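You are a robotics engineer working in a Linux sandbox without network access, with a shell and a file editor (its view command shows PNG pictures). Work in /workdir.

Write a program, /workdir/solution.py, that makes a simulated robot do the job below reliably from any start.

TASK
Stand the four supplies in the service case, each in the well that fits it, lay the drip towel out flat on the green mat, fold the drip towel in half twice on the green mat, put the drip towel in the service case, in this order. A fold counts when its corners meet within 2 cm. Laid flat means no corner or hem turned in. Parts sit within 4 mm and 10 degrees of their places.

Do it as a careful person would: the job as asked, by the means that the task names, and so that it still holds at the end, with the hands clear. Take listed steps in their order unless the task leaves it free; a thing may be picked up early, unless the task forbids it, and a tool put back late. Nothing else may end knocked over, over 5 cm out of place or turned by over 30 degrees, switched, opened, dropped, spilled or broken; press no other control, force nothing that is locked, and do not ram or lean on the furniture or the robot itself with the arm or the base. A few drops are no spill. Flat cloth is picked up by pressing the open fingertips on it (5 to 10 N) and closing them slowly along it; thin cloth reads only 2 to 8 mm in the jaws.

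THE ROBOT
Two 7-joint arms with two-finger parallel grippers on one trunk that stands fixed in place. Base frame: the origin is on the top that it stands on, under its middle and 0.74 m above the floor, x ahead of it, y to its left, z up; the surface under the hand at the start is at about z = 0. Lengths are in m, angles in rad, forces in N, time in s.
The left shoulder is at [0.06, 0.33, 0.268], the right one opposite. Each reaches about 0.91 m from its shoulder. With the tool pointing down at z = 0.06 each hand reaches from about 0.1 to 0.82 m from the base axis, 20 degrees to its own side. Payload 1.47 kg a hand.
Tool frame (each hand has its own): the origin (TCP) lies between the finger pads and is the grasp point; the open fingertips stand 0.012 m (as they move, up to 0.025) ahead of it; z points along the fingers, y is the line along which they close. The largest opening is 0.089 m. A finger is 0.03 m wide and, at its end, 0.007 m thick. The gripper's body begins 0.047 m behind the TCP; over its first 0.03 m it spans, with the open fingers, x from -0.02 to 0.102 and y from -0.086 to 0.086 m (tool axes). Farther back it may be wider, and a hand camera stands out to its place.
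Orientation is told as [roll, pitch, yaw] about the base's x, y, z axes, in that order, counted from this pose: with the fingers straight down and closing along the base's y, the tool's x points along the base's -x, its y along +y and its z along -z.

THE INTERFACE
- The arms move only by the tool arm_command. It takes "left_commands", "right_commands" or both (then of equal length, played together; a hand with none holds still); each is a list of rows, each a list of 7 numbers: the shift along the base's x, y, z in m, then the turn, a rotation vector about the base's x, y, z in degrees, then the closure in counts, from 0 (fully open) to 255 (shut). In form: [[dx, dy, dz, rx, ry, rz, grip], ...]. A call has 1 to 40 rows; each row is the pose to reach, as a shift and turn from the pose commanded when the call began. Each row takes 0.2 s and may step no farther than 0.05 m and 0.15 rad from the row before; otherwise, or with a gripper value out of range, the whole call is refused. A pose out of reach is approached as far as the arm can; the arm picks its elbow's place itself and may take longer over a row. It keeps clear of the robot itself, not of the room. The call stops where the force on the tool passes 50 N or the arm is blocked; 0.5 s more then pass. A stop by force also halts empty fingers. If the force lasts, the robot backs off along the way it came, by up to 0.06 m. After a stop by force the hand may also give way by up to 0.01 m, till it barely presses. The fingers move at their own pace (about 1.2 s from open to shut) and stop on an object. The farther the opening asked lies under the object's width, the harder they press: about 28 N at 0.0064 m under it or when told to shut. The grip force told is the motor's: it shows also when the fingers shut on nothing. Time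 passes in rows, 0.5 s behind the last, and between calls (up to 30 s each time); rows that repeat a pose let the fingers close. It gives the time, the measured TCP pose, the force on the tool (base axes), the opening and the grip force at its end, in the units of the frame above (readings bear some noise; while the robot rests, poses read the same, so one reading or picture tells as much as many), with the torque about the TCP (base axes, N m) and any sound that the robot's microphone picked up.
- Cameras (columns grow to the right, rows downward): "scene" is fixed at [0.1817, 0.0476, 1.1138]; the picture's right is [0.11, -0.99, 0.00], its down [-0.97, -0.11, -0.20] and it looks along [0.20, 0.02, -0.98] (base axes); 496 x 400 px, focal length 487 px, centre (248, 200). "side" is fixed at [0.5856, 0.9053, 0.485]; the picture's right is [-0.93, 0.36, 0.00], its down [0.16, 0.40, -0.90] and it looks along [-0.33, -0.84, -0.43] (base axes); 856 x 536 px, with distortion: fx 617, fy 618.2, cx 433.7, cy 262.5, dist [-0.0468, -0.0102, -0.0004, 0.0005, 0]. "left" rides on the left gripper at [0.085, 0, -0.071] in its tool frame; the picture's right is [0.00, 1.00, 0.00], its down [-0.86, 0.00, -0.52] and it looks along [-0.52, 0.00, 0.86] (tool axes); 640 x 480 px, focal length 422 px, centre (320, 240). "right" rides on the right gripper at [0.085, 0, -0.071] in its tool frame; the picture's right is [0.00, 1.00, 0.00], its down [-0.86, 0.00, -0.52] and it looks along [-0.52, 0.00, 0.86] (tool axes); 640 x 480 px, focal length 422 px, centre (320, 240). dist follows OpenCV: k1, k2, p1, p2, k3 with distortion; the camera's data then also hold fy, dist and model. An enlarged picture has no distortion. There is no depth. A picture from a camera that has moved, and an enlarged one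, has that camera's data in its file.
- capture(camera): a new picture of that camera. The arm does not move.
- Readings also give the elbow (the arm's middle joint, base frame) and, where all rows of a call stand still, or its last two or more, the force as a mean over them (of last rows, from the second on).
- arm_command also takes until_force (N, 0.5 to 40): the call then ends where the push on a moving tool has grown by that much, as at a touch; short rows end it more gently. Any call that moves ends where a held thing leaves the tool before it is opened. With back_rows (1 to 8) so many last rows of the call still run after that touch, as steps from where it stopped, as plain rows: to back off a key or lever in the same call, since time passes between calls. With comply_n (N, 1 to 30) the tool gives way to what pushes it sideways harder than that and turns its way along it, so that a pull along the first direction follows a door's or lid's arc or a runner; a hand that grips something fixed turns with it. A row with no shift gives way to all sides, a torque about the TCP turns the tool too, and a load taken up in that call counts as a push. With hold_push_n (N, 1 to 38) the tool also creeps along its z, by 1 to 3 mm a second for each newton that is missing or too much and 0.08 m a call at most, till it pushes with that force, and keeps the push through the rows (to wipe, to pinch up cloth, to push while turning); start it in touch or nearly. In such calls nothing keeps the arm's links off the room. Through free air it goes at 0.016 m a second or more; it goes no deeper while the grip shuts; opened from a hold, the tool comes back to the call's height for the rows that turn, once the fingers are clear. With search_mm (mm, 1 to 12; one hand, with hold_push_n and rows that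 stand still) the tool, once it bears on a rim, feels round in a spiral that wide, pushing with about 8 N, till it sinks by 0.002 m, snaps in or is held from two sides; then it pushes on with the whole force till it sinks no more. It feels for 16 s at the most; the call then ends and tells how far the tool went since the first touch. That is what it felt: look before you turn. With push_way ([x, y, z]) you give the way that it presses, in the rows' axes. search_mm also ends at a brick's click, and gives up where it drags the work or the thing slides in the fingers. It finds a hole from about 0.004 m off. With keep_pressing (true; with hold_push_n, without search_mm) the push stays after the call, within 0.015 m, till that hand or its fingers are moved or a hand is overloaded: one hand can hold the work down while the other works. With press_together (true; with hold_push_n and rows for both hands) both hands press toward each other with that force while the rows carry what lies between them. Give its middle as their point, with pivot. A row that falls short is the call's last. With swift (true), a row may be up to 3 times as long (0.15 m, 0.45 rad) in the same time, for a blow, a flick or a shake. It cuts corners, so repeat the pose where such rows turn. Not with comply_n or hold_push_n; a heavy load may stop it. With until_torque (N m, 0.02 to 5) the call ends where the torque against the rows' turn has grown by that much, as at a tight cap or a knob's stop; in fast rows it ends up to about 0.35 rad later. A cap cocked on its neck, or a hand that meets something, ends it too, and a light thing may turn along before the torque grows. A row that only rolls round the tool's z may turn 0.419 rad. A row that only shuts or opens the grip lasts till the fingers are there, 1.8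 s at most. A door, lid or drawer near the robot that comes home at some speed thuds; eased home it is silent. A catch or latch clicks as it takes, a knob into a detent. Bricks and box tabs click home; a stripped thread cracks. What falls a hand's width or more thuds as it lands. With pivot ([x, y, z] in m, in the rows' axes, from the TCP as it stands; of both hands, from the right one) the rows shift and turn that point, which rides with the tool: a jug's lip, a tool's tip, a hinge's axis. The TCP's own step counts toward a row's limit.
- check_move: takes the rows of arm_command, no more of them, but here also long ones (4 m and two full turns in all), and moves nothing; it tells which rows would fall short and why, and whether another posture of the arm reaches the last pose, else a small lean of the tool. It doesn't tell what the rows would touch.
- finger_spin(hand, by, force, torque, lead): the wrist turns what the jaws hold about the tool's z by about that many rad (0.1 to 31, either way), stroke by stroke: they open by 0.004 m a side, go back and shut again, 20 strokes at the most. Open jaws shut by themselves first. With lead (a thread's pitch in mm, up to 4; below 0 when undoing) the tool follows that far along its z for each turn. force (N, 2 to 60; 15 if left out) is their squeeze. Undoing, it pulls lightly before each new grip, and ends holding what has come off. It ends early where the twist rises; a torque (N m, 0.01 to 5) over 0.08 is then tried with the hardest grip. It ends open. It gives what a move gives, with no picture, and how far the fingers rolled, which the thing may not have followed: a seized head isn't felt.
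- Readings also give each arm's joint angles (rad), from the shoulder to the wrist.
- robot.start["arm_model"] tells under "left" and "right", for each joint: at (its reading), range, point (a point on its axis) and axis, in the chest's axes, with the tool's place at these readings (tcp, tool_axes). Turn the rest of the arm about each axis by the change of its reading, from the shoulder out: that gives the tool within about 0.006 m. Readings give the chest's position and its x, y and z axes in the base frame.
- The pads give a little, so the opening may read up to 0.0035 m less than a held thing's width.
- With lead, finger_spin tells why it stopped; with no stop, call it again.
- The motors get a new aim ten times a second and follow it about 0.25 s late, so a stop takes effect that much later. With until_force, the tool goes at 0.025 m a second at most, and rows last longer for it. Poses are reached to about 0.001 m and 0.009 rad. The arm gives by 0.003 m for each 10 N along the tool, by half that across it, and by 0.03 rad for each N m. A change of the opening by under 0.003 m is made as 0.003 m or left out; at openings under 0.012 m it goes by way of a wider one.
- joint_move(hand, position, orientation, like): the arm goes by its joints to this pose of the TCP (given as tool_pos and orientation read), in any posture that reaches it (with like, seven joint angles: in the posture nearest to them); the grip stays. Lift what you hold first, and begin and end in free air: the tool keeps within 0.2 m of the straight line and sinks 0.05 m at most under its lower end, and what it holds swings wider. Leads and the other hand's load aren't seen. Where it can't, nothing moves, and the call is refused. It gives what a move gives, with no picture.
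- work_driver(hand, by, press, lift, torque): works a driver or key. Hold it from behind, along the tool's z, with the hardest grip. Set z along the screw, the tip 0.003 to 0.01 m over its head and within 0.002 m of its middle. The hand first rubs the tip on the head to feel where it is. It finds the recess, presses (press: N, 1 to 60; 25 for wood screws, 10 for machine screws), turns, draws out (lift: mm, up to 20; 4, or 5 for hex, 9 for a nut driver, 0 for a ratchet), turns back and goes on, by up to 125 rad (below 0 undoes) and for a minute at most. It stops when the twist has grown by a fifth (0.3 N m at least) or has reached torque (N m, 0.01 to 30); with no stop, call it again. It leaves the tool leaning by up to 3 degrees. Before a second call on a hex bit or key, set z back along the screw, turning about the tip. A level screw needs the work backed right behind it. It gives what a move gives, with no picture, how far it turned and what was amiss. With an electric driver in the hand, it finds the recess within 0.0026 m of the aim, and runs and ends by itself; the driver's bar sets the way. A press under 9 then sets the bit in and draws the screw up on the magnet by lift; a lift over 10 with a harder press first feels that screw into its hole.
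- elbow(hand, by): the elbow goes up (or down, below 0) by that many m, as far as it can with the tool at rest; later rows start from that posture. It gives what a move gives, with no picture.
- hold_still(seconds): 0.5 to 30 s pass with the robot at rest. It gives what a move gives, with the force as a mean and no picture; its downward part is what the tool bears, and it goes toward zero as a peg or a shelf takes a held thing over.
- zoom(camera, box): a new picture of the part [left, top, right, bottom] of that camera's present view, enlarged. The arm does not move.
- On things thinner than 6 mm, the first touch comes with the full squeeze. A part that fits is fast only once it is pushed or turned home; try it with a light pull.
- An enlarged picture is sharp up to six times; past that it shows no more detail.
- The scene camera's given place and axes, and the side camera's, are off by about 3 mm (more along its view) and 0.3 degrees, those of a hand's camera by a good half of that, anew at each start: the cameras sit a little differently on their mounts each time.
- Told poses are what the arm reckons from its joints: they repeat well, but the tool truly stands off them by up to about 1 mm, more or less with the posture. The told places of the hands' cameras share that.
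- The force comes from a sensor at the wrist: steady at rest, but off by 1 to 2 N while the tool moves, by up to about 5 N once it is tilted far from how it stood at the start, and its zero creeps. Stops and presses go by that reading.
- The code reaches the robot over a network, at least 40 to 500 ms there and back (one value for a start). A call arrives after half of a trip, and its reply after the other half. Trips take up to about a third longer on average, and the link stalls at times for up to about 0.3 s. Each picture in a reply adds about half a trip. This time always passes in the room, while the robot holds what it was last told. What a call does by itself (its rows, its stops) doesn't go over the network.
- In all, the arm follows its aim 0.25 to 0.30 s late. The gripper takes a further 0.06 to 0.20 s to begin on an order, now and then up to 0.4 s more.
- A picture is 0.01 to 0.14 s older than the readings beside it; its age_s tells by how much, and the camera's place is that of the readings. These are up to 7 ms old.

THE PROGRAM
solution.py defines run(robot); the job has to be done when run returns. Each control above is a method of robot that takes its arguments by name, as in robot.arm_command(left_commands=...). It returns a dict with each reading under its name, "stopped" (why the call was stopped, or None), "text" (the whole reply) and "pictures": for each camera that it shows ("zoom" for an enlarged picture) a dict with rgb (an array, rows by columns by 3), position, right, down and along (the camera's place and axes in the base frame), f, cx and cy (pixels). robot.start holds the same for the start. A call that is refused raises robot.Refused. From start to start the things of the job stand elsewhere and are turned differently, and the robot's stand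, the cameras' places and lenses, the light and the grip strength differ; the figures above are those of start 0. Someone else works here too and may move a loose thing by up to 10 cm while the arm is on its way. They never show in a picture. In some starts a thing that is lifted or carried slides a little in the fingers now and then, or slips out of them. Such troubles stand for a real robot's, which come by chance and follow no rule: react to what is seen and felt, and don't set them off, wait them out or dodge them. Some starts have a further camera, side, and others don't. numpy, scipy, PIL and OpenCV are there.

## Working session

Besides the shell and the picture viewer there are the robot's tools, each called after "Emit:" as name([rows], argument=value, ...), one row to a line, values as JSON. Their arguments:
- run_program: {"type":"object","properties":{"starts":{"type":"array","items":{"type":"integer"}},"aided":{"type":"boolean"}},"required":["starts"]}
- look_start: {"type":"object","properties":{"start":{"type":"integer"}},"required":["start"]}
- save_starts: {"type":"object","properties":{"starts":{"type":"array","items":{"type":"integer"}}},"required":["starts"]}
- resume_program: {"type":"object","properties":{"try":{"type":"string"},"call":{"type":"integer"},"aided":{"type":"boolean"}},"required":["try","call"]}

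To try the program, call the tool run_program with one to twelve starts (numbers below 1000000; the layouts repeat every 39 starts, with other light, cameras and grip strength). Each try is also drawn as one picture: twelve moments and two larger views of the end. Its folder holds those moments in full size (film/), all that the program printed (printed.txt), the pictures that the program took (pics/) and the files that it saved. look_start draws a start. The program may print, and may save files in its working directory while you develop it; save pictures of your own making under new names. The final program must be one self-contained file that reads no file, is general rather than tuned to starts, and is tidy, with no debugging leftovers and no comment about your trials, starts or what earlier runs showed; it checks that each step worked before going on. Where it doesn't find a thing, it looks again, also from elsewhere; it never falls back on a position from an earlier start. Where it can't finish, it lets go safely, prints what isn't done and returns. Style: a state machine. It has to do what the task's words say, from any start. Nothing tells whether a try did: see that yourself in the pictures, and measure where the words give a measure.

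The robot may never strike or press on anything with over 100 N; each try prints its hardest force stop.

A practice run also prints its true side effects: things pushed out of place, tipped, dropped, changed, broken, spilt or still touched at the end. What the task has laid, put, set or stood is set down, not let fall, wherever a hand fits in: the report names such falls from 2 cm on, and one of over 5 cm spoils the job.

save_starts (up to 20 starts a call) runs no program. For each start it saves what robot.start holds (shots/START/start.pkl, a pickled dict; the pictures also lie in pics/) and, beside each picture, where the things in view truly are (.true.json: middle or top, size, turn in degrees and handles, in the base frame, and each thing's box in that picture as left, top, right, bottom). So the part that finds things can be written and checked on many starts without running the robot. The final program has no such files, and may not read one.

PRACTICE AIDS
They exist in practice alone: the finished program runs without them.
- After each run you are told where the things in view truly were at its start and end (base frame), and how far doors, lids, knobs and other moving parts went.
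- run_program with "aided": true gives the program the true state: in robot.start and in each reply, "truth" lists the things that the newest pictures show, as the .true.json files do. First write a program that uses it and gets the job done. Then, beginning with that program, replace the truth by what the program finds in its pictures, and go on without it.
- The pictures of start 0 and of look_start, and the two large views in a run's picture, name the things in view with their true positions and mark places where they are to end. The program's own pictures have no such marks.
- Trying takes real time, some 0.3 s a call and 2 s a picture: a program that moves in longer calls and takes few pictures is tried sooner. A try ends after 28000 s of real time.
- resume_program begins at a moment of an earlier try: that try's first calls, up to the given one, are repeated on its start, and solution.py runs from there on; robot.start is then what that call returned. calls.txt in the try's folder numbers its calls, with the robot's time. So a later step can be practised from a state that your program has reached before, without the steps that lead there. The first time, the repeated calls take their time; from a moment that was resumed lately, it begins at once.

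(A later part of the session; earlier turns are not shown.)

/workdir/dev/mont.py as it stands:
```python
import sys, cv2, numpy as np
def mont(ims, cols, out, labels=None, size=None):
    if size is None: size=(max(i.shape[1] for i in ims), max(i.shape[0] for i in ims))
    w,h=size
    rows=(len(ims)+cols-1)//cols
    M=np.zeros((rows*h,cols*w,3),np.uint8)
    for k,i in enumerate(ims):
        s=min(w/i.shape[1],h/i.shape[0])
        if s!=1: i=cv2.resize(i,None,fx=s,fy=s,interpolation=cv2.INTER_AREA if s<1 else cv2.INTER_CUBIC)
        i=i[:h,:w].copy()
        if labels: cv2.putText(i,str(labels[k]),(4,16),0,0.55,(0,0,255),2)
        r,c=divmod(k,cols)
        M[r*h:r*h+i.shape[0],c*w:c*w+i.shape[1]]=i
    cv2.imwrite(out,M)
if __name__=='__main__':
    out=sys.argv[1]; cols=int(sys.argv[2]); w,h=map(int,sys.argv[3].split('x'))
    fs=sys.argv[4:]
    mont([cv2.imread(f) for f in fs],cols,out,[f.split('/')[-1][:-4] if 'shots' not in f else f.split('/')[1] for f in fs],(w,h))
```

```bash
cd /workdir; python3 dev/sum2.py 038
```

```text
== 84551 ('705', '1838') <the left arm cannot go there> Q228 draw S145 [0.87 Tn 72 6.6] spread 0.88 [0.41 Tn 87 5.2] spread 0.98 fold !FOLD_ONCE: stopped in row 16 (left hand): the held S35 [0.5 Tf -4 1.1] spread S89 [2.24 Tf -10 4.0] spread S70 [1.41 Tf 2 5.0] spread 0.97 fold S6 fold2 w36 w50 !FOLD_AGAIN: stopped in row 19 (right hand): the for b:Q21 c:Q12 Q12 stow w50 Q9
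== 123852 ('561', '1492') <the left hand did not arrive> <the left arm cannot go there> Q223 draw Q205 draw Q249 draw S199 [1.13 Tn -99 5.7] spread 0.97 fold S4 fold2 w43 w52 b:Q27 c:Q7 Q7 stow w49 Q6
== 154567 ('1005', '2513') <the left arm cannot go there> !STAND: stopped (left hand): the arm was blocke <the left hand did not arrive> Q229 draw Q256 [3.75 Ff -27 0.6] spread 0.71 [0.35 Tf -39 1.8] spread 0.89 [0.62 Tf 2 1.4] spread 0.89 [0.68 Tf 7 1.3] spread 0.91 [0.66 Tf 5 1.4] spread 0.89 [0.84 Tn -80 1000.0] [1.02 Tf -80 1.6] spread 0.78 [0.41 Tf 4 1.4] spread 0.86 [0.39 Tf 3 1.2] spread 0.91 [0.4 Tf 13 1.1] spread 0.97 [0.52 Tf 9 1.2] spread 0.91 [0.46 Tf 13 1.2] spread 0.98 [0.58 Tf -78 1.4] spread 0.93 [0.4 Tf -7 1.2] spread 1.0 fold S3 fold2 w42 w42 b:Q25 c:Q14 Q14 stow w42 <the fingers did not catch all layers cleanly> Q29
== 175610 ('916', '2081') srch Q227 draw Q202 draw S170 [2.42 Ff 5 2.5] spread 0.69 [0.78 Tf -54 2.5] spread 0.72 [1.27 Tf 2 1.3] spread 0.69 [1.5 Tf 8 1.7] spread 0.71 [1.04 Tn -82 1000.0] [1.33 Tf 98 1000.0] [1.89 Tn -82 1000.0] [2.15 Ff 66 4.6] spread <the right arm cannot go there> 0.71 [1.06 Tn -82 1000.0] [1.35 Tf 98 1000.0] [2.03 Tn -82 1000.0] [2.08 Ff 69 1000.0] [2.14 Ff 79 1000.0] [2.17 Fn -101 1000.0] [2.23 Ff 62 1000.0] [2.26 Tn -82 1000.0] [2.27 Fn -109 1000.0] [2.31 Tf 98 1000.0] draw S163 [2.31 Tn 84 5.1] spread 0.96 [0.51 Tf -2 1.1] spread 0.85 [1.14 Tn 92 1000.0] [1.22 Tf 1 1.1] spread 0.94 [1.1 Tf -78 1.0] spread 0.79 [0.77 Tf 3 1.4] spread 0.81 [1.03 Tf 0 1.2] spread 0.83
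== 272218 ('883', '2417') Q206 draw Q337 draw S180 [0.83 Tn 73 1.4] spread 0.93 [0.26 Tf 2 1.6] spread 0.89 [0.37 Tf 1 1.6] spread 0.97 [0.45 Tf -72 4.6] spread 0.99 [0.23 Tf 3 3.9] spread 0.96 [0.72 Tn -92 1000.0] [0.81 Tn 89 1000.0] [0.83 Tf 88 4.8] spread 0.9 [0.44 Tf 1 4.2] spread 0.87 [0.39 Tf 1 1.6] spread 0.91 [0.57 Tf 5 1.6] spread 0.96 [0.55 Tf -80 1000.0] [0.57 Tn 100 5.3] spread 0.97 [0.44 Tn 89 2.0] spread 0.95 [0.47 Tn 90 3.2] spread 0.97 fold S3 fold2 w43 !FOLD_AGAIN: stopped in row 4 (left hand): the force w47 b:Q43 c:Q9 Q10 stow w53 Q10
== 329875 ('858', '2065') !STAND: stopped in row 2 (left hand): it sank a srch Q211 draw S135 [0.72 Tn 79 2.9] spread 0.97 [0.21 Tf 0 1.1] spread 0.98 [0.65 Tf -80 1.4] spread 0.89 [0.31 Tf 2 1.0] spread 0.9 [0.44 Tf 8 1.0] spread 0.91 [0.6 Tf 8 1.1] spread 0.91 [0.48 Tf 6 1.1] spread 0.91 [0.79 Tf 5 1.1] spread 0.91 [0.49 Tf 6 2.0] spread 0.91 [0.82 Tf 9 1.8] spread 0.91 [0.5 Tf 8 1.2] spread 0.91 [0.75 Tn -80 1000.0] [0.83 Tf -80 1.6] spread 0.96 [0.59 Tf 2 1.4] spread 0.95 [0.77 Tn 96 5.9] spread 0.97 [0.47 Tf 3 2.1] spread 0.9
== 489037 ('777', '2014') srch Q235 draw Q219 [2.52 Ff 25 6.7] spread 0.72 [0.45 Tf -41 1.9] spread 0.88 [0.21 Tf 0 1.6] spread 0.99 [0.41 Tf 6 1.5] spread 0.98 [0.5 Tn 97 1000.0] [0.53 Tf -83 1000.0] [0.58 Tn -83 1000.0] [0.81 Tn 97 1000.0] [0.81 Tn 97 4.7] spread 0.97 fold S4 fold2 w35 w38 !FOLD_AGAIN: stopped in row 14 (left hand): the forc <the left hand did not arrive> Q46 draw Q270 draw S208 [4.51 Tf -14 1.6] spread S223 [2.4 Ff -58 0.5] spread 0.65
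== 578296 ('885', '2042') !STAND: stopped in row 2 (left hand): it sank a srch !STAND: stopped in row 2 (left hand): it sank a srch Q215 draw Q338 draw !FLATTEN: stopped in row 18 (right hand): the hel Q150 draw Q139 draw Q165 [6.42 Ff 63 2.5] spread Q178 draw 0.63 [2.05 Tn -91 1000.0] [2.17 Tf 89 4.5] spread 0.68 [0.83 Tn -82 5.8] spread 0.92 [0.47 Tf 0 2.1] spread 0.93 [0.47 Tn -87 1.8] spread 0.98 [0.44 Tn 90 2.3] spread 0.96 [0.51 Tf 6 1.7] spread 0.98 [0.64 Tn -99 3.9] spread 0.98 [0.48 Tn 92 1000.0] [0.53 Tn -86 1.8] spread 0.97
== 607411 ('460', '1112') Q211 draw 0.7 [0.34 Tn -80 4.9] spread 0.99 fold S4 fold2 w36 w44 b:Q28 c:Q11 Q11 stow w44 Q64
== 637059 ('618', '1676') !STAND: stopped in row 2 (left hand): it sank a srch Q231 draw S178 [0.85 Tn 78 4.9] spread 0.95 [0.25 Tf 1 4.0] spread 0.99 [0.49 Tn -98 2.4] spread 0.97 [0.24 Tf 0 1.7] spread 0.97 [0.6 Tn 93 1000.0] [0.6 Tf 3 1.6] spread 0.99 [0.65 Tn 14 6.1] spread 0.97 fold S11 fold2 w38 w49 b:Q56 c:Q10 Q10 stow w38 Q9
== 731309 ('491', '1232') !STAND: stopped in row 2 (left hand): it sank a srch !STAND: stopped in row 2 (left hand): it sank a srch Q221 draw S192 draw 0.64 [0.58 Tf 79 2.1] spread 0.9 [0.16 Tf 0 1.8] spread 0.99 fold S6 fold2 w36 w41 b:Q23 c:Q16 Q15 stow w41 Q14
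== 836590 ('884', '2100') Q215 draw Q198 [3.97 Ff -37 2.2] spread S156 [2.41 Tf 10 3.8] spread 0.78 [0.92 Tf -3 3.5] spread 0.89 [0.55 Tf 10 1.5] spread 0.87 [0.63 Tf 5 1.5] spread 0.9 [0.97 Tf 9 1.4] spread 0.86 [0.85 Tf 7 1.2] spread 0.89 [0.96 Tn 91 1000.0] [1.09 Tf -89 1000.0] [1.29 Tf 2 1.1] spread 0.91 [0.71 Tf 7 1.3] spread 0.9 [0.89 Tn 95 1000.0] [0.93 Tf 5 1.2] spread 0.89 [0.61 Tf 3 1.1] spread 0.91 [0.81 Tf -76 1.6] spread 0.96 [0.53 Tf 8 1.3] spread 0.93
```

```bash
cd /workdir; cat dev/ov.py; python3 dev/ov.py 038 'o*' 300x225 "329875 578296" 6; sed -n 1,298p src/d_vision.py | sed -n 130,298p
```

```text
import sys,glob,cv2
sys.path.insert(0,'/workdir/dev')
from mont import mont
import numpy as np
# ov.py RUN 'glob1,glob2' WxH [starts] : one row per start
run,pat,size=sys.argv[1:4]; size=tuple(map(int,size.split('x')))
only=sys.argv[4].split(',') if len(sys.argv)>4 and sys.argv[4] else None
rows=[]
for d in sorted(glob.glob(f'/workdir/runs/{run}_*/'),key=lambda d:int(d.split('start')[-1].strip('/').split('_')[0])):
    s=d.split('start')[-1].strip('/')
    if only and s not in only: continue
    fs=sorted(sum([glob.glob(d+p+'.png') for p in pat.split(',')],[]))
    if fs: rows.append([(cv2.imread(f),s+' '+f.split('/')[-1][:-4]) for f in fs])
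if len(sys.argv)>5:
    c=int(sys.argv[5]); flat=sum(rows,[])
else:
    c=max(map(len,rows)); flat=sum([r+[(np.zeros((9,9,3),np.uint8),'')]*(c-len(r)) for r in rows],[])
mont([a for a,b in flat],c,'/workdir/dev/m0.png',[b for a,b in flat],size); print(len(flat),c)
        return np.array([self.place(*c) for c in ((a, b), (-a, b), (-a, -b), (a, -b))])

    def beyond(self, points):
        """How far the points lie outside; below zero inside."""
        return (np.abs(self.local(points)) - self.size / 2).max(-1)

    def wall_balls(self, height):
        """Balls that stand for walls of this height round the rectangle."""
        inner = Square(self.centre, self.angle, self.size - 0.02).corners()
        spots = [a + s * (b - a) for a, b in zip(inner, np.roll(inner, 1, 0))
                 for s in np.linspace(0, 1, int(norm(b - a) / 0.02), endpoint=False)]
        return np.array([[*spot, height - 0.015, 0.015] for spot in spots])


def find_box(patch, size):
    """The rectangle of this size that the patch fills best and overflows least, with its score."""
    shrink, best = 2, (-1.0, None)
    small = cv2.resize(patch.astype(np.float32), None, fx=1 / shrink, fy=1 / shrink,
                       interpolation=cv2.INTER_AREA)
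    offsets = np.moveaxis(np.mgrid[-36:37, -36:37], 0, -1) * shrink * MAP_CELL
    for angle in np.radians(np.arange(-90, 90, 10)):
        beyond = (np.abs(Square(vec(0, 0), angle, size).local(offsets)) - size / 2).max(-1)
        inside, ring = beyond < -0.002, (beyond > 0.005) & (beyond < 0.02)
        scores = cv2.filter2D(small, -1, np.float32(inside / inside.sum() - ring / ring.sum()),
                              borderType=cv2.BORDER_CONSTANT)
        cell = np.unravel_index(np.argmax(scores), scores.shape)
        if scores[cell] > best[0]:
            best = scores[cell], Square(MAP_CORNER + (shrink * np.array(cell) + 0.5) * MAP_CELL, angle, size)
    return best


def find_mat(views):
    patch = cv2.morphologyEx(np.uint8(colour_map(views, green, 0.0)[0]), cv2.MORPH_CLOSE, disc(0.004))
    patch = largest_blob(cv2.morphologyEx(patch, cv2.MORPH_OPEN, disc(0.006)))
    if patch.sum() * MAP_CELL ** 2 < 0.03:
        raise Setback("the mat is not in view")
    return Square.around(from_map(cv2.findNonZero(patch)))


class Relief:
    """Heights of the towel, from matching the grain of its weave in two views."""
    CELL = 0.001
    LEVELS = np.r_[-0.002:0.016:0.001, 0.016:0.06:0.0015]
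    UNKNOWN = 0.02

    def __init__(self, views, mat, rim):
        both = np.vstack([mat.corners(), rim])
        self.origin = both.min(0) - 0.03
        x, y = np.float32(np.mgrid[[slice(a, b, self.CELL) for a, b in zip(self.origin, both.max(0) + 0.03)]])
        ground = np.dstack([x, y, 0 * x])
        grains = [self.grain(view, ground, yellow) for view in views]
        shift = self.register(*(blur(self.grain(view, ground, green), 1) for view in views))
        grains[1] = cv2.warpAffine(grains[1], shift, x.shape[::-1], flags=cv2.INTER_LINEAR | cv2.WARP_INVERSE_MAP)
        (top, left), (bottom, right) = np.int32((np.array([rim.min(0) - 0.02, rim.max(0) + 0.02]) - self.origin) / self.CELL)
        x, y = x[top:bottom, left:right], y[top:bottom, left:right]
        scores = np.array([self.match(*(self.lifted(view, grain, x, y, z) for view, grain in zip(views, grains)))
                           for z in self.LEVELS])
        levels = self.LEVELS[:, None, None]
        weights = np.exp(25 * (scores - scores.max(0))) * (np.abs(levels - self.LEVELS[scores.argmax(0)]) < 0.0031)
        self.heights = np.where(scores.max(0) > 0.27, (weights * levels).sum(0) / weights.sum(0), self.UNKNOWN)
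        self.corner = vec(x[1, 1], y[1, 1])

    @staticmethod
    def grain(view, ground, colour):
        """The fine pattern of what has this colour, as if it lay on the table."""
        mask = cv2.erode(np.float32((view.sample(colour(view.rgb), ground) > 0.5) & view.sees(ground)), np.ones((5, 5)))
        light = np.log(view.sample(np.float32(view.rgb), ground)[..., :2].sum(2) + 10) * mask
        fine, coarse = (blur(light, sigma) / (blur(mask, sigma) + 1e-4) for sigma in (0.9, 3.5))
        detail = (fine - coarse) * mask
        return np.tanh(detail / (2.25 * np.median(np.abs(detail[mask > 0])) + 1e-6)) if mask.any() else detail

    @staticmethod
    def register(first, second):
        """The small affine shift that lays two pictures of the mat's grid on each other."""
        scores = cv2.matchTemplate(second, first[8:-8, 8:-8], cv2.TM_CCORR)
        row, column = np.array(np.unravel_index(scores.argmax(), scores.shape)) - 8
        shift = np.float32([[1, 0, column], [0, 1, row]])
        try:
            return cv2.findTransformECC(first, second, shift.copy(), cv2.MOTION_AFFINE, (3, 20, 1e-3), None, 3)[1]
        except cv2.error:
            return shift

    def lifted(self, view, grain, x, y, z):
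        spread = z / (view.eye[2] - z)
        rows, columns = ((c + (c - eye) * spread - origin) / self.CELL for c, eye, origin in zip((x, y), view.eye, self.origin))
        return cv2.remap(grain, np.float32(columns), np.float32(rows), cv2.INTER_LINEAR)

    @staticmethod
    def match(a, b):
        ab, aa, bb = (blur(cv2.resize(product, None, fx=1 / 3, fy=1 / 3, interpolation=cv2.INTER_AREA), 2)
                      for product in (a * b, a * a, b * b))
        return ab / (np.sqrt(aa * bb) + 0.03)

    def __call__(self, points):
        cells = np.moveaxis((points - self.corner) / (3 * self.CELL), -1, 0)
        return ndimage.map_coordinates(self.heights, cells, order=1, cval=self.UNKNOWN)


class Corner(NamedTuple):
    """A point of an outline, with the straight hems that leave it forward and backward."""
    index: int
    point: np.ndarray
    angle: float
    ways: tuple
    lengths: tuple

    def inward(self):
        return unit(self.ways[0] + self.ways[1])

    def skew(self):
        return abs(self.angle - np.pi / 2)


class Outline:
    """The towel's rim seen from above, anticlockwise, with a point every SPACING."""
    SPACING = 0.002

    def __init__(self, blob):
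        contours = cv2.findContours(blob, cv2.RETR_EXTERNAL, cv2.CHAIN_APPROX_NONE)[0]
        rim = ndimage.gaussian_filter1d(from_map(max(contours, key=len)), 1.2, axis=0, mode="wrap")
        if cv2.contourArea(np.float32(rim), oriented=True) < 0:
            rim = rim[::-1]
        rim = np.vstack([rim, rim[:1]])
        run = np.r_[0, np.cumsum(np.linalg.norm(np.diff(rim, axis=0), axis=1))]
        steps = np.arange(0, run[-1], self.SPACING)
        self.points = np.column_stack([np.interp(steps, run, rim[:, k]) for k in (0, 1)])
        self.area = float(cv2.contourArea(np.float32(self.points)))
        self.centre = MAP_CORNER + np.array(ndimage.center_of_mass(blob)) * MAP_CELL
        self.box = Square.around(self.points)
        self.corners = self.find_corners()

    def stretch(self, index, sense, start, end):
        """The points from `start` to `end` along the rim from a point, forward or backward."""
        steps = np.arange(round(start / self.SPACING), round(end / self.SPACING) + 1)
        return self.points[(index + sense * steps) % len(self.points)]

    def hem(self, index, sense, bends):
        """Direction of the rim as it leaves a point, and how far it runs on without a bend."""
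        near = self.stretch(index, sense, 0.008, 0.04)
        way = np.linalg.svd(near - near.mean(0))[2][0]
        ahead = bends[(index + sense * np.arange(12, 170)) % len(bends)]
        sharp = np.flatnonzero(np.abs(ahead) > np.radians(28))
        length = self.SPACING * (12 + (sharp[0] if len(sharp) else len(ahead))) + 0.008
        return way * np.sign(way @ (near[-1] - near[0])), length

    def bends(self, span):
        steps = round(span / self.SPACING)
        before = self.points - np.roll(self.points, steps, 0)
        after = np.roll(self.points, -steps, 0) - self.points
        return wrap(np.arctan2(after[:, 1], after[:, 0]) - np.arctan2(before[:, 1], before[:, 0]))

    def find_corners(self):
        wide, tight = self.bends(0.026), self.bends(0.016)
        peaks = (wide == ndimage.maximum_filter1d(wide, 19, mode="wrap")) & (wide > np.radians(45))
        corners = []
        for index in np.flatnonzero(peaks):
            ways, lengths = zip(*(self.hem(index, sense, tight) for sense in (1, -1)))
            angle = np.arccos(np.clip(ways[0] @ ways[1], -1, 1))
            corners.append(Corner(index, self.points[index], angle, ways, lengths))
        return corners

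    def fills(self, size, short, over, notch):
        """Tells if this is a rectangle of about this size, with no deeper notch at a corner or in a side."""
        excess = self.box.size - size
        gaps = np.linalg.norm(self.points[:, None] - self.box.corners(), axis=2).min(0)
        dbg('fills', excess, gaps, -self.box.beyond(self.points).min())
        return -short < excess.min() and excess.max() < over and max(*gaps, -self.box.beyond(self.points).min()) < notch

Traceback (most recent call last):
  File "/workdir/dev/ov.py", line 18, in <module>
    mont([a for a,b in flat],c,'/workdir/dev/m0.png',[b for a,b in flat],size); print(len(flat),c)
    ~~~~^^^^^^^^^^^^^^^^^^^^^^^^^^^^^^^^^^^^^^^^^^^^^^^^^^^^^^^^^^^^^^^^^^^^^^
  File "/workdir/dev/mont.py", line 14, in mont
    cv2.imwrite(out,M)
    ~~~~~~~~~~~^^^^^^^
cv2.error: OpenCV(4.12.0) /io/opencv/modules/imgcodecs/src/loadsave.cpp:1146: error: (-215:Assertion failed) !_img.empty() in function 'imwrite'
```

View /workdir/dev/m0.png

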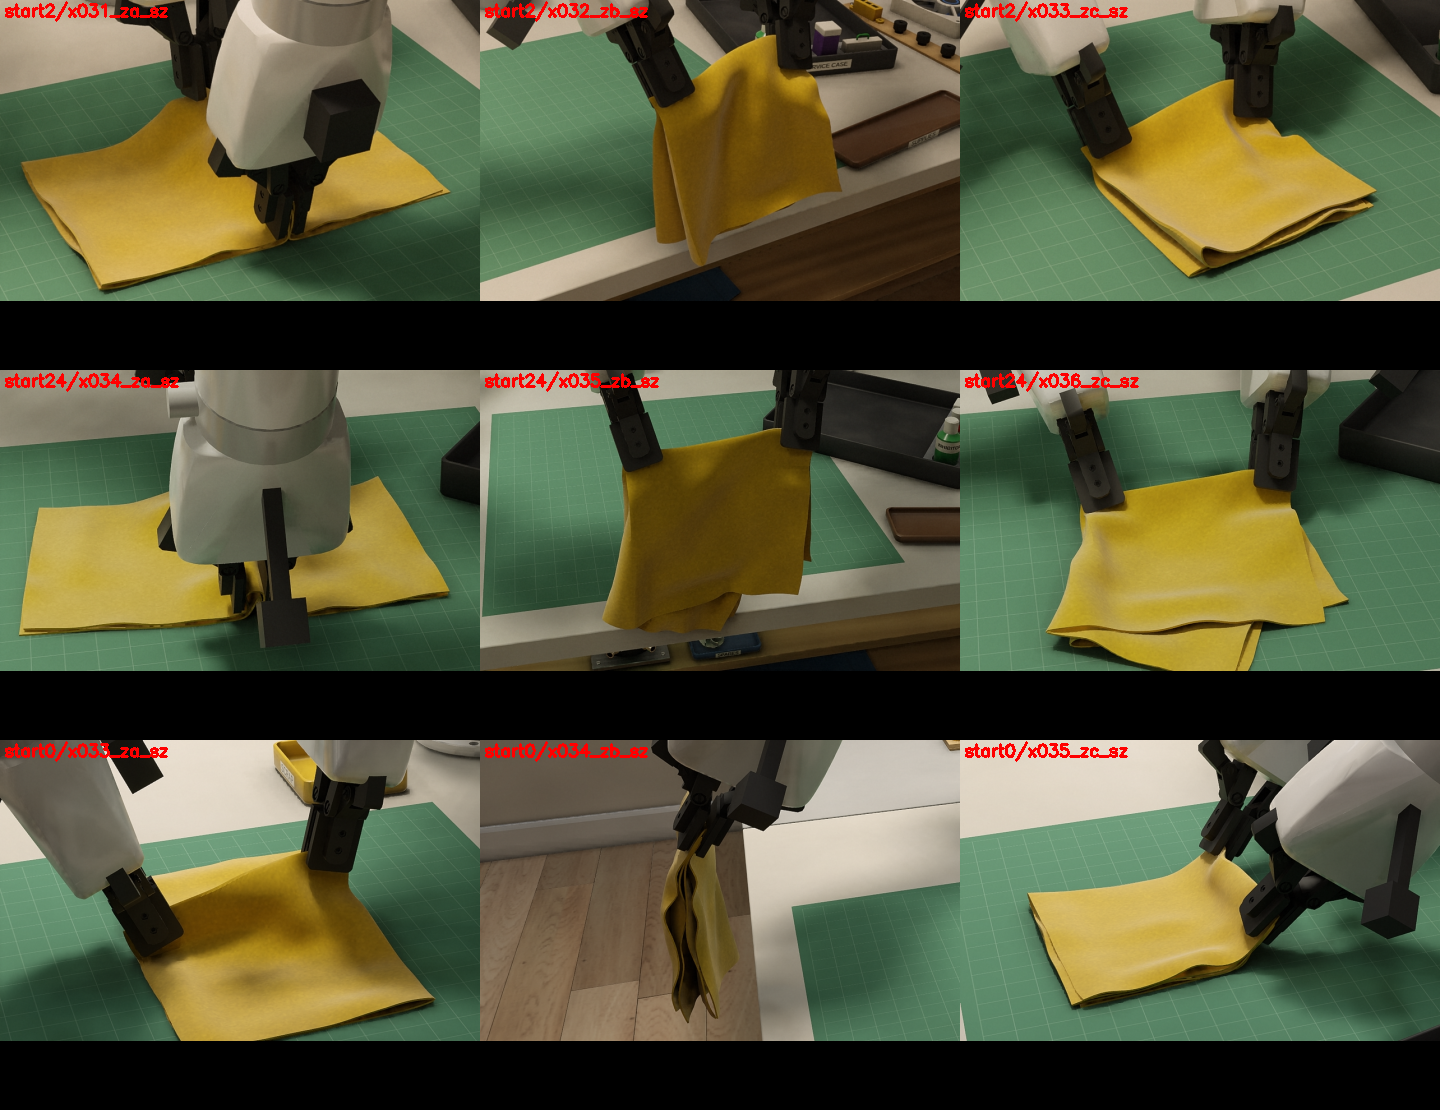

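```bash
cd /workdir; python3 dev/ov.py 038 'o*' 300x225 "329875,578296" 6
```

```text
30 6
```

View /workdir/dev/m0.png

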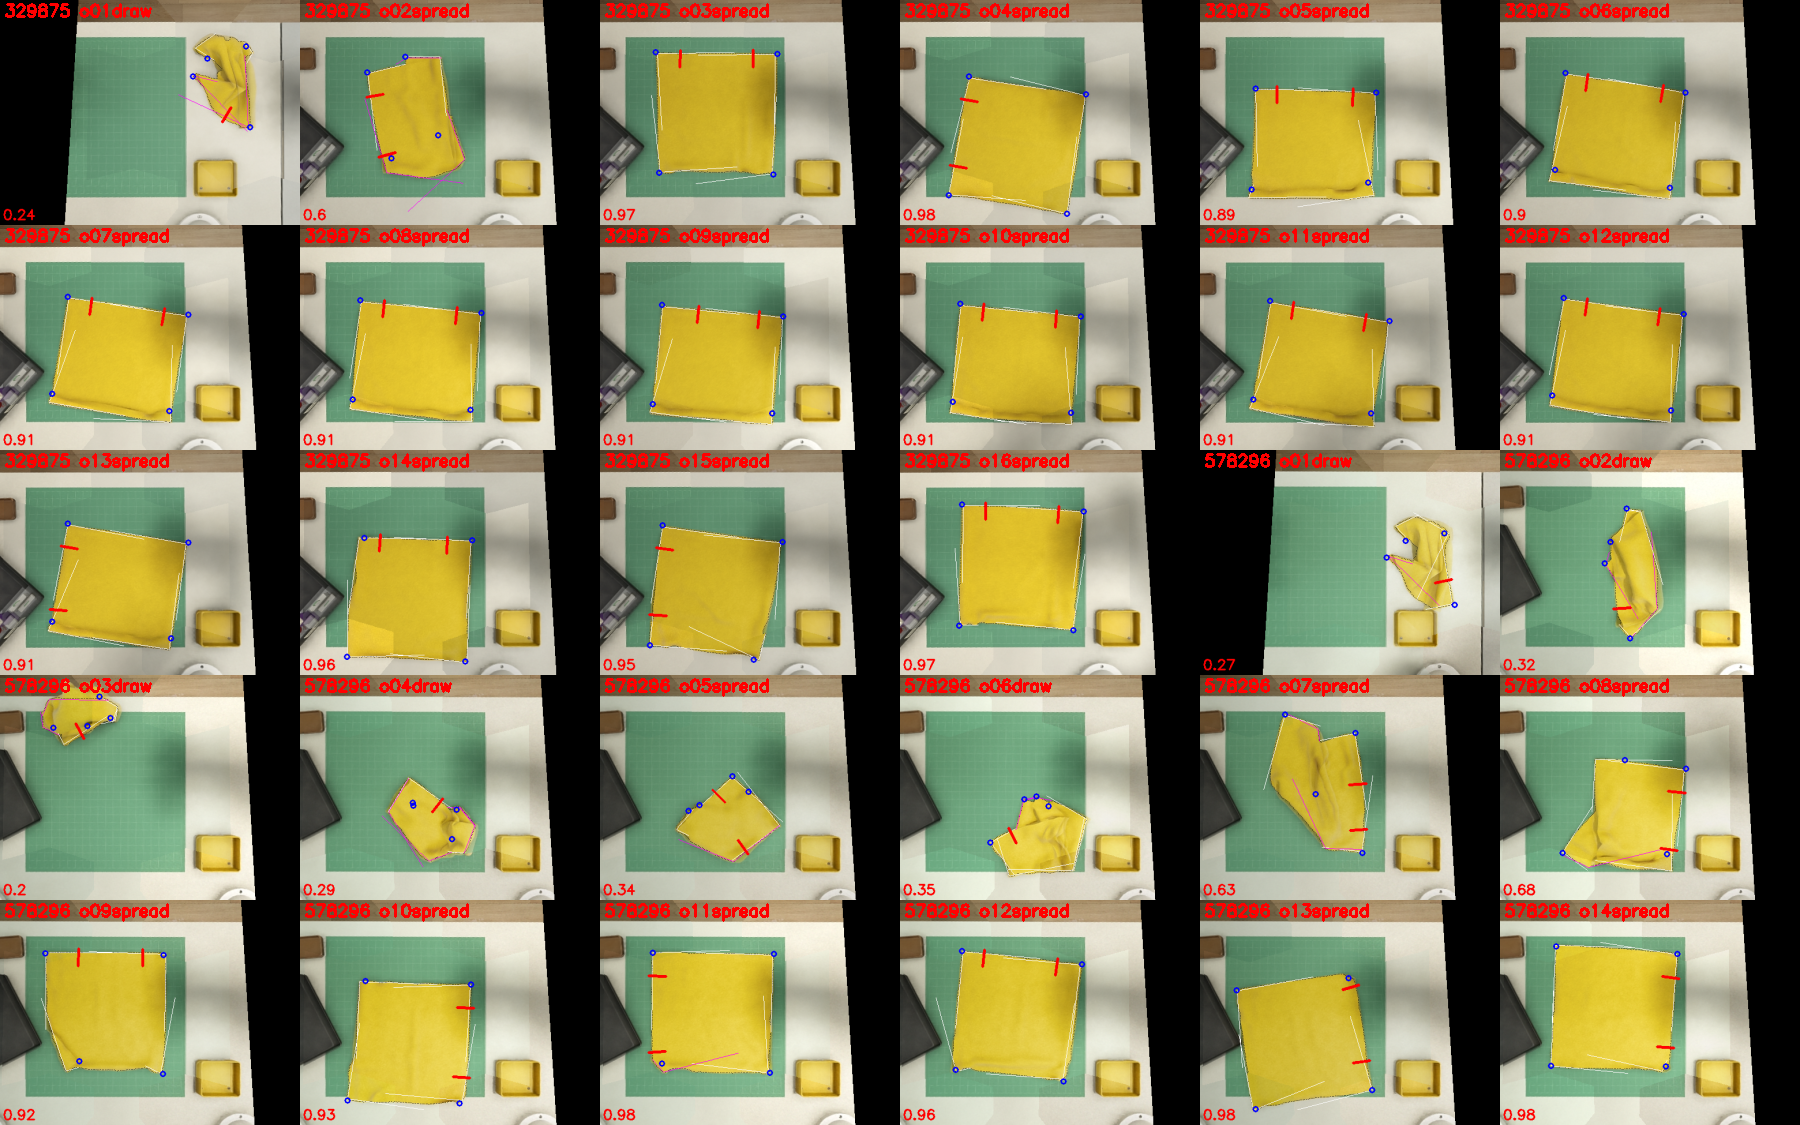

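```bash
cd /workdir; cat > dev/fl.py <<'E'
import sys,glob,re
for d in sorted(glob.glob(f'/workdir/runs/{sys.argv[1]}_start*/')):
    L=open(d+'log.txt').read().split('\n'); last=''; n=0
    for i,l in enumerate(L):
        if l.startswith('spread plan'): last=l.split()[3]
        if l.startswith('act'): n+=1
        if l.startswith('towel ') and '[[' in l and float(l.split()[1])>float(sys.argv[2]):
            nx=[x for x in L[i+1:i+6] if x.startswith(('area','fills','STATE'))]
            print(d.split('start')[-1][:-1],'o%02d'%(n+1),last,l.split(' [[')[0][6:],'|',re.sub(r'\s+',' ',' '.join(nx)).replace('0.0','.0').replace('STATE ','').replace('0.3','.3'))
E
python3 dev/fl.py 038 0.945; grep -n "def comb" -A8 dev/src_bak_ctx9/g_towel.py
```

```text
123852 o05 Tn 0.97 top 0.015 z [1, 1, 1, 1] d [310, 296, 314, 314, 436, 436] | area 0.974 [.314 .315] off -.038 fills [.001 .002] [.006 .009 .009 .003] .013499968229744669 FOLD_ONCE
154567 o11 Tf 0.97 top 0.017 z [17, 8, 1, 1] d [313, 313, 315, 303, 440, 439] | area 0.987 [.315 .323] off .030 FLATTEN
154567 o13 Tf 0.98 top 0.017 z [15, 9, 1, 1] d [314, 311, 311, 308, 442, 438] | area 0.988 [.316 .323] off .037 FLATTEN
154567 o15 Tf 1.0 top 0.012 z [1, 9, 1, 3] d [313, 315, 314, 313, 445, 442] | area 1.003 [.318 .317] off .008 fills [.005 .004] [.006 .007 .004 .004] .005160407979078463 FOLD_ONCE
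175610 o10 Tn 0.96 top 0.012 z [1, 1, 11, 1] d [310, 301, 310, 314, 438, 436] | area 0.965 [.313 .314] off -.038 FLATTEN
272218 o06 Tf 0.97 top 0.021 z [15, 9, 1, 1] d [258, 239, 315, 310, 438, 340] | area 0.961 [.315 .317] off .049 FLATTEN
272218 o07 Tf 0.99 top 0.015 z [4, 3, 1, 7] d [315, 316, 314, 307, 443, 442] | area 0.993 [.315 .316] off .037 FLATTEN
272218 o08 Tf 0.96 top 0.019 z [4, 16, 10, 1] d [239, 258, 313, 312, 443, 333] | area 0.964 [.317 .318] off .023 FLATTEN
272218 o12 Tf 0.96 top 0.017 z [14, 6, 1, 1] d [275, 231, 316, 309, 443, 343] | area 0.962 [.316 .322] off .028 FLATTEN
272218 o13 Tn 0.97 top 0.016 z [15, 1, 1, 1] d [313, 317, 316, 293, 439, 437] | area 0.959 [.319 .314] off -.014 FLATTEN
272218 o14 Tn 0.95 top 0.017 z [11, 1, 1, 1] d [314, 315, 297, 308, 437, 436] | area 0.946 [.311 .32 ] off -.006 FLATTEN
272218 o15 Tn 0.97 top 0.015 z [9, 3, 3, 1] d [306, 301, 315, 314, 438, 436] | area 0.971 [.316 .318] off -.017 fills [.003 .005] [.002 .015 .011 .004] .0148528735506894 FOLD_ONCE
329875 o03 Tn 0.97 top 0.015 z [1, 1, 5, 1] d [313, 296, 314, 316, 441, 436] | area 0.964 [.315 .314] off -.022 FLATTEN
329875 o04 Tf 0.98 top 0.015 z [4, 1, 6, 5] d [313, 307, 314, 312, 443, 438] | area 0.990 [.316 .316] off .042 FLATTEN
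329875 o14 Tf 0.96 top 0.016 z [4, 1, 6, 11] d [313, 280, 315, 308, 444, 416] | area 0.965 [.318 .314] off .040 FLATTEN
329875 o15 Tf 0.95 top 0.017 z [1, 5, 1, 1] d [315, 273, 315, 315, 423, 437] | area 0.953 [.313 .314] off .032 FLATTEN
329875 o16 Tn 0.97 top 0.014 z [3, 4, 5, 1] d [298, 310, 318, 315, 440, 437] | area 0.963 [.314 .316] off -.006 FLATTEN
489037 o05 Tf 0.99 top 0.016 z [1, 7, 12, 1] d [311, 313, 309, 309, 440, 438] | area 1.007 [.32 .317] off .036 FLATTEN
489037 o06 Tf 0.98 top 0.02 z [20, 1, 1, 8] d [295, 313, 310, 309, 430, 438] | area 0.990 [.316 .318] off .017 FLATTEN
489037 o07 Tn 0.97 top 0.016 z [10, 1, 1, 1] d [309, 314, 302, 310, 439, 434] | area 0.977 [.319 .316] off -.026 fills [.006 .003] [.007 .01 .012 .001] .017912221983598042 FOLD_ONCE
578296 o11 Tn 0.98 top 0.015 z [1, 1, 5, 1] d [309, 316, 289, 281, 436, 407] | area 0.970 [.313 .317] off -.033 fills [0. .004] [.003 .023 .009 .004] .016447763001385285 FLATTEN
578296 o12 Tn 0.96 top 0.02 z [1, 1, 20, 1] d [314, 310, 281, 308, 428, 430] | area 0.957 [.315 .314] off -.012 FLATTEN
578296 o13 Tf 0.98 top 0.024 z [6, 15, 5, 24] d [307, 313, 293, 297, 438, 417] | area 0.989 [.317 .318] off .033 FLATTEN
578296 o14 Tn 0.98 top 0.025 z [7, 9, 1, 25] d [311, 315, 295, 298, 438, 423] | area 0.989 [.319 .319] off -.022 fills [.006 .006] [.002 .005 .019 .012] .013470647555076654 FLATTEN
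578296 o15 Tn 0.97 top 0.024 z [6, 8, 1, 24] d [315, 315, 278, 296, 435, 414] | area 0.967 [.314 .32 ] off -.031 fills [.001 .007] [.005 .022 .017 .003] .01597791656958647 FLATTEN
607411 o03 Tn 0.99 top 0.01 z [1, 1, 1, 1] d [313, 313, 314, 306, 443, 438] | area 0.984 [.316 .316] off -.031 fills [.003 .003] [.003 .006 .008 .008] .007408961129671987 FOLD_ONCE
637059 o03 Tn 0.95 top 0.017 z [1, 6, 1, 2] d [268, 258, 312, 313, 441, 366] | area 0.939 [.314 .313] off -.017 FLATTEN
637059 o04 Tf 0.99 top 0.014 z [4, 13, 5, 3] d [305, 298, 315, 311, 446, 422] | area 0.991 [.317 .316] off .029 FLATTEN
637059 o05 Tn 0.97 top 0.014 z [5, 12, 1, 1] d [306, 301, 291, 313, 434, 423] | area 0.978 [.316 .319] off -.011 fills [.003 .006] [.003 .01 .019 .015] .01454083559832417 FLATTEN
637059 o06 Tf 0.97 top 0.026 z [5, 1, 1, 1] d [298, 283, 308, 308, 438, 408] | area 0.976 [.317 .314] off .027 FLATTEN
637059 o07 Tf 0.99 top 0.011 z [8, 11, 7, 1] d [306, 311, 307, 311, 441, 431] | area 0.985 [.316 .318] off .041 FLATTEN
637059 o08 Tn 0.97 top 0.014 z [7, 12, 1, 1] d [309, 309, 301, 311, 440, 430] | area 0.980 [.315 .317] off -.016 fills [.002 .004] [.004 .012 .007 .006] .011999893188476551 FOLD_ONCE
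731309 o05 Tf 0.99 top 0.015 z [11, 1, 1, 7] d [310, 315, 314, 308, 445, 438] | area 1.000 [.319 .319] off .003 fills [.006 .006] [.004 .006 .001 .008] .00765132437295174 FOLD_ONCE
836590 o14 Tf 0.96 top 0.015 z [6, 3, 1, 1] d [314, 315, 282, 242, 446, 359] | area 0.972 [.323 .316] off .049 FLATTEN
84551 o04 Tn 0.98 top 0.016 z [1, 1, 1, 1] d [300, 312, 315, 314, 444, 433] | area 0.979 [.315 .317] off -.007 fills [.002 .004] [.004 .003 .016 .005] .015006165099156338 FOLD_ONCE
84551 o08 Tf 0.97 top 0.017 z [1, 1, 10, 16] d [311, 311, 314, 307, 443, 436] | area 0.990 [.316 .322] off -.008 fills [.003 .009] [.005 .002 .001 .01 ] .012964390890294802 FOLD_ONCE
305:    def comb(self):
306-        """Lets go of a hem that has landed turned in, and strokes it out with the open fingers."""
307-        body, back = self.body, at(-along(self.mat.angle), 0)
308-        body.grip(HANDS, closure(0.034))
309-        low = {hand: body.pose(hand).at_height(0.035) for hand in HANDS}
310-        body.move({hand: [pose, pose.shifted(0.055 * back), pose.shifted(0.03 * back).at_height(HOVER)]
311-                   for hand, pose in low.items()}, 0.015)
312-
313-    def carry(self, plan, pinches, flips=False):
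```

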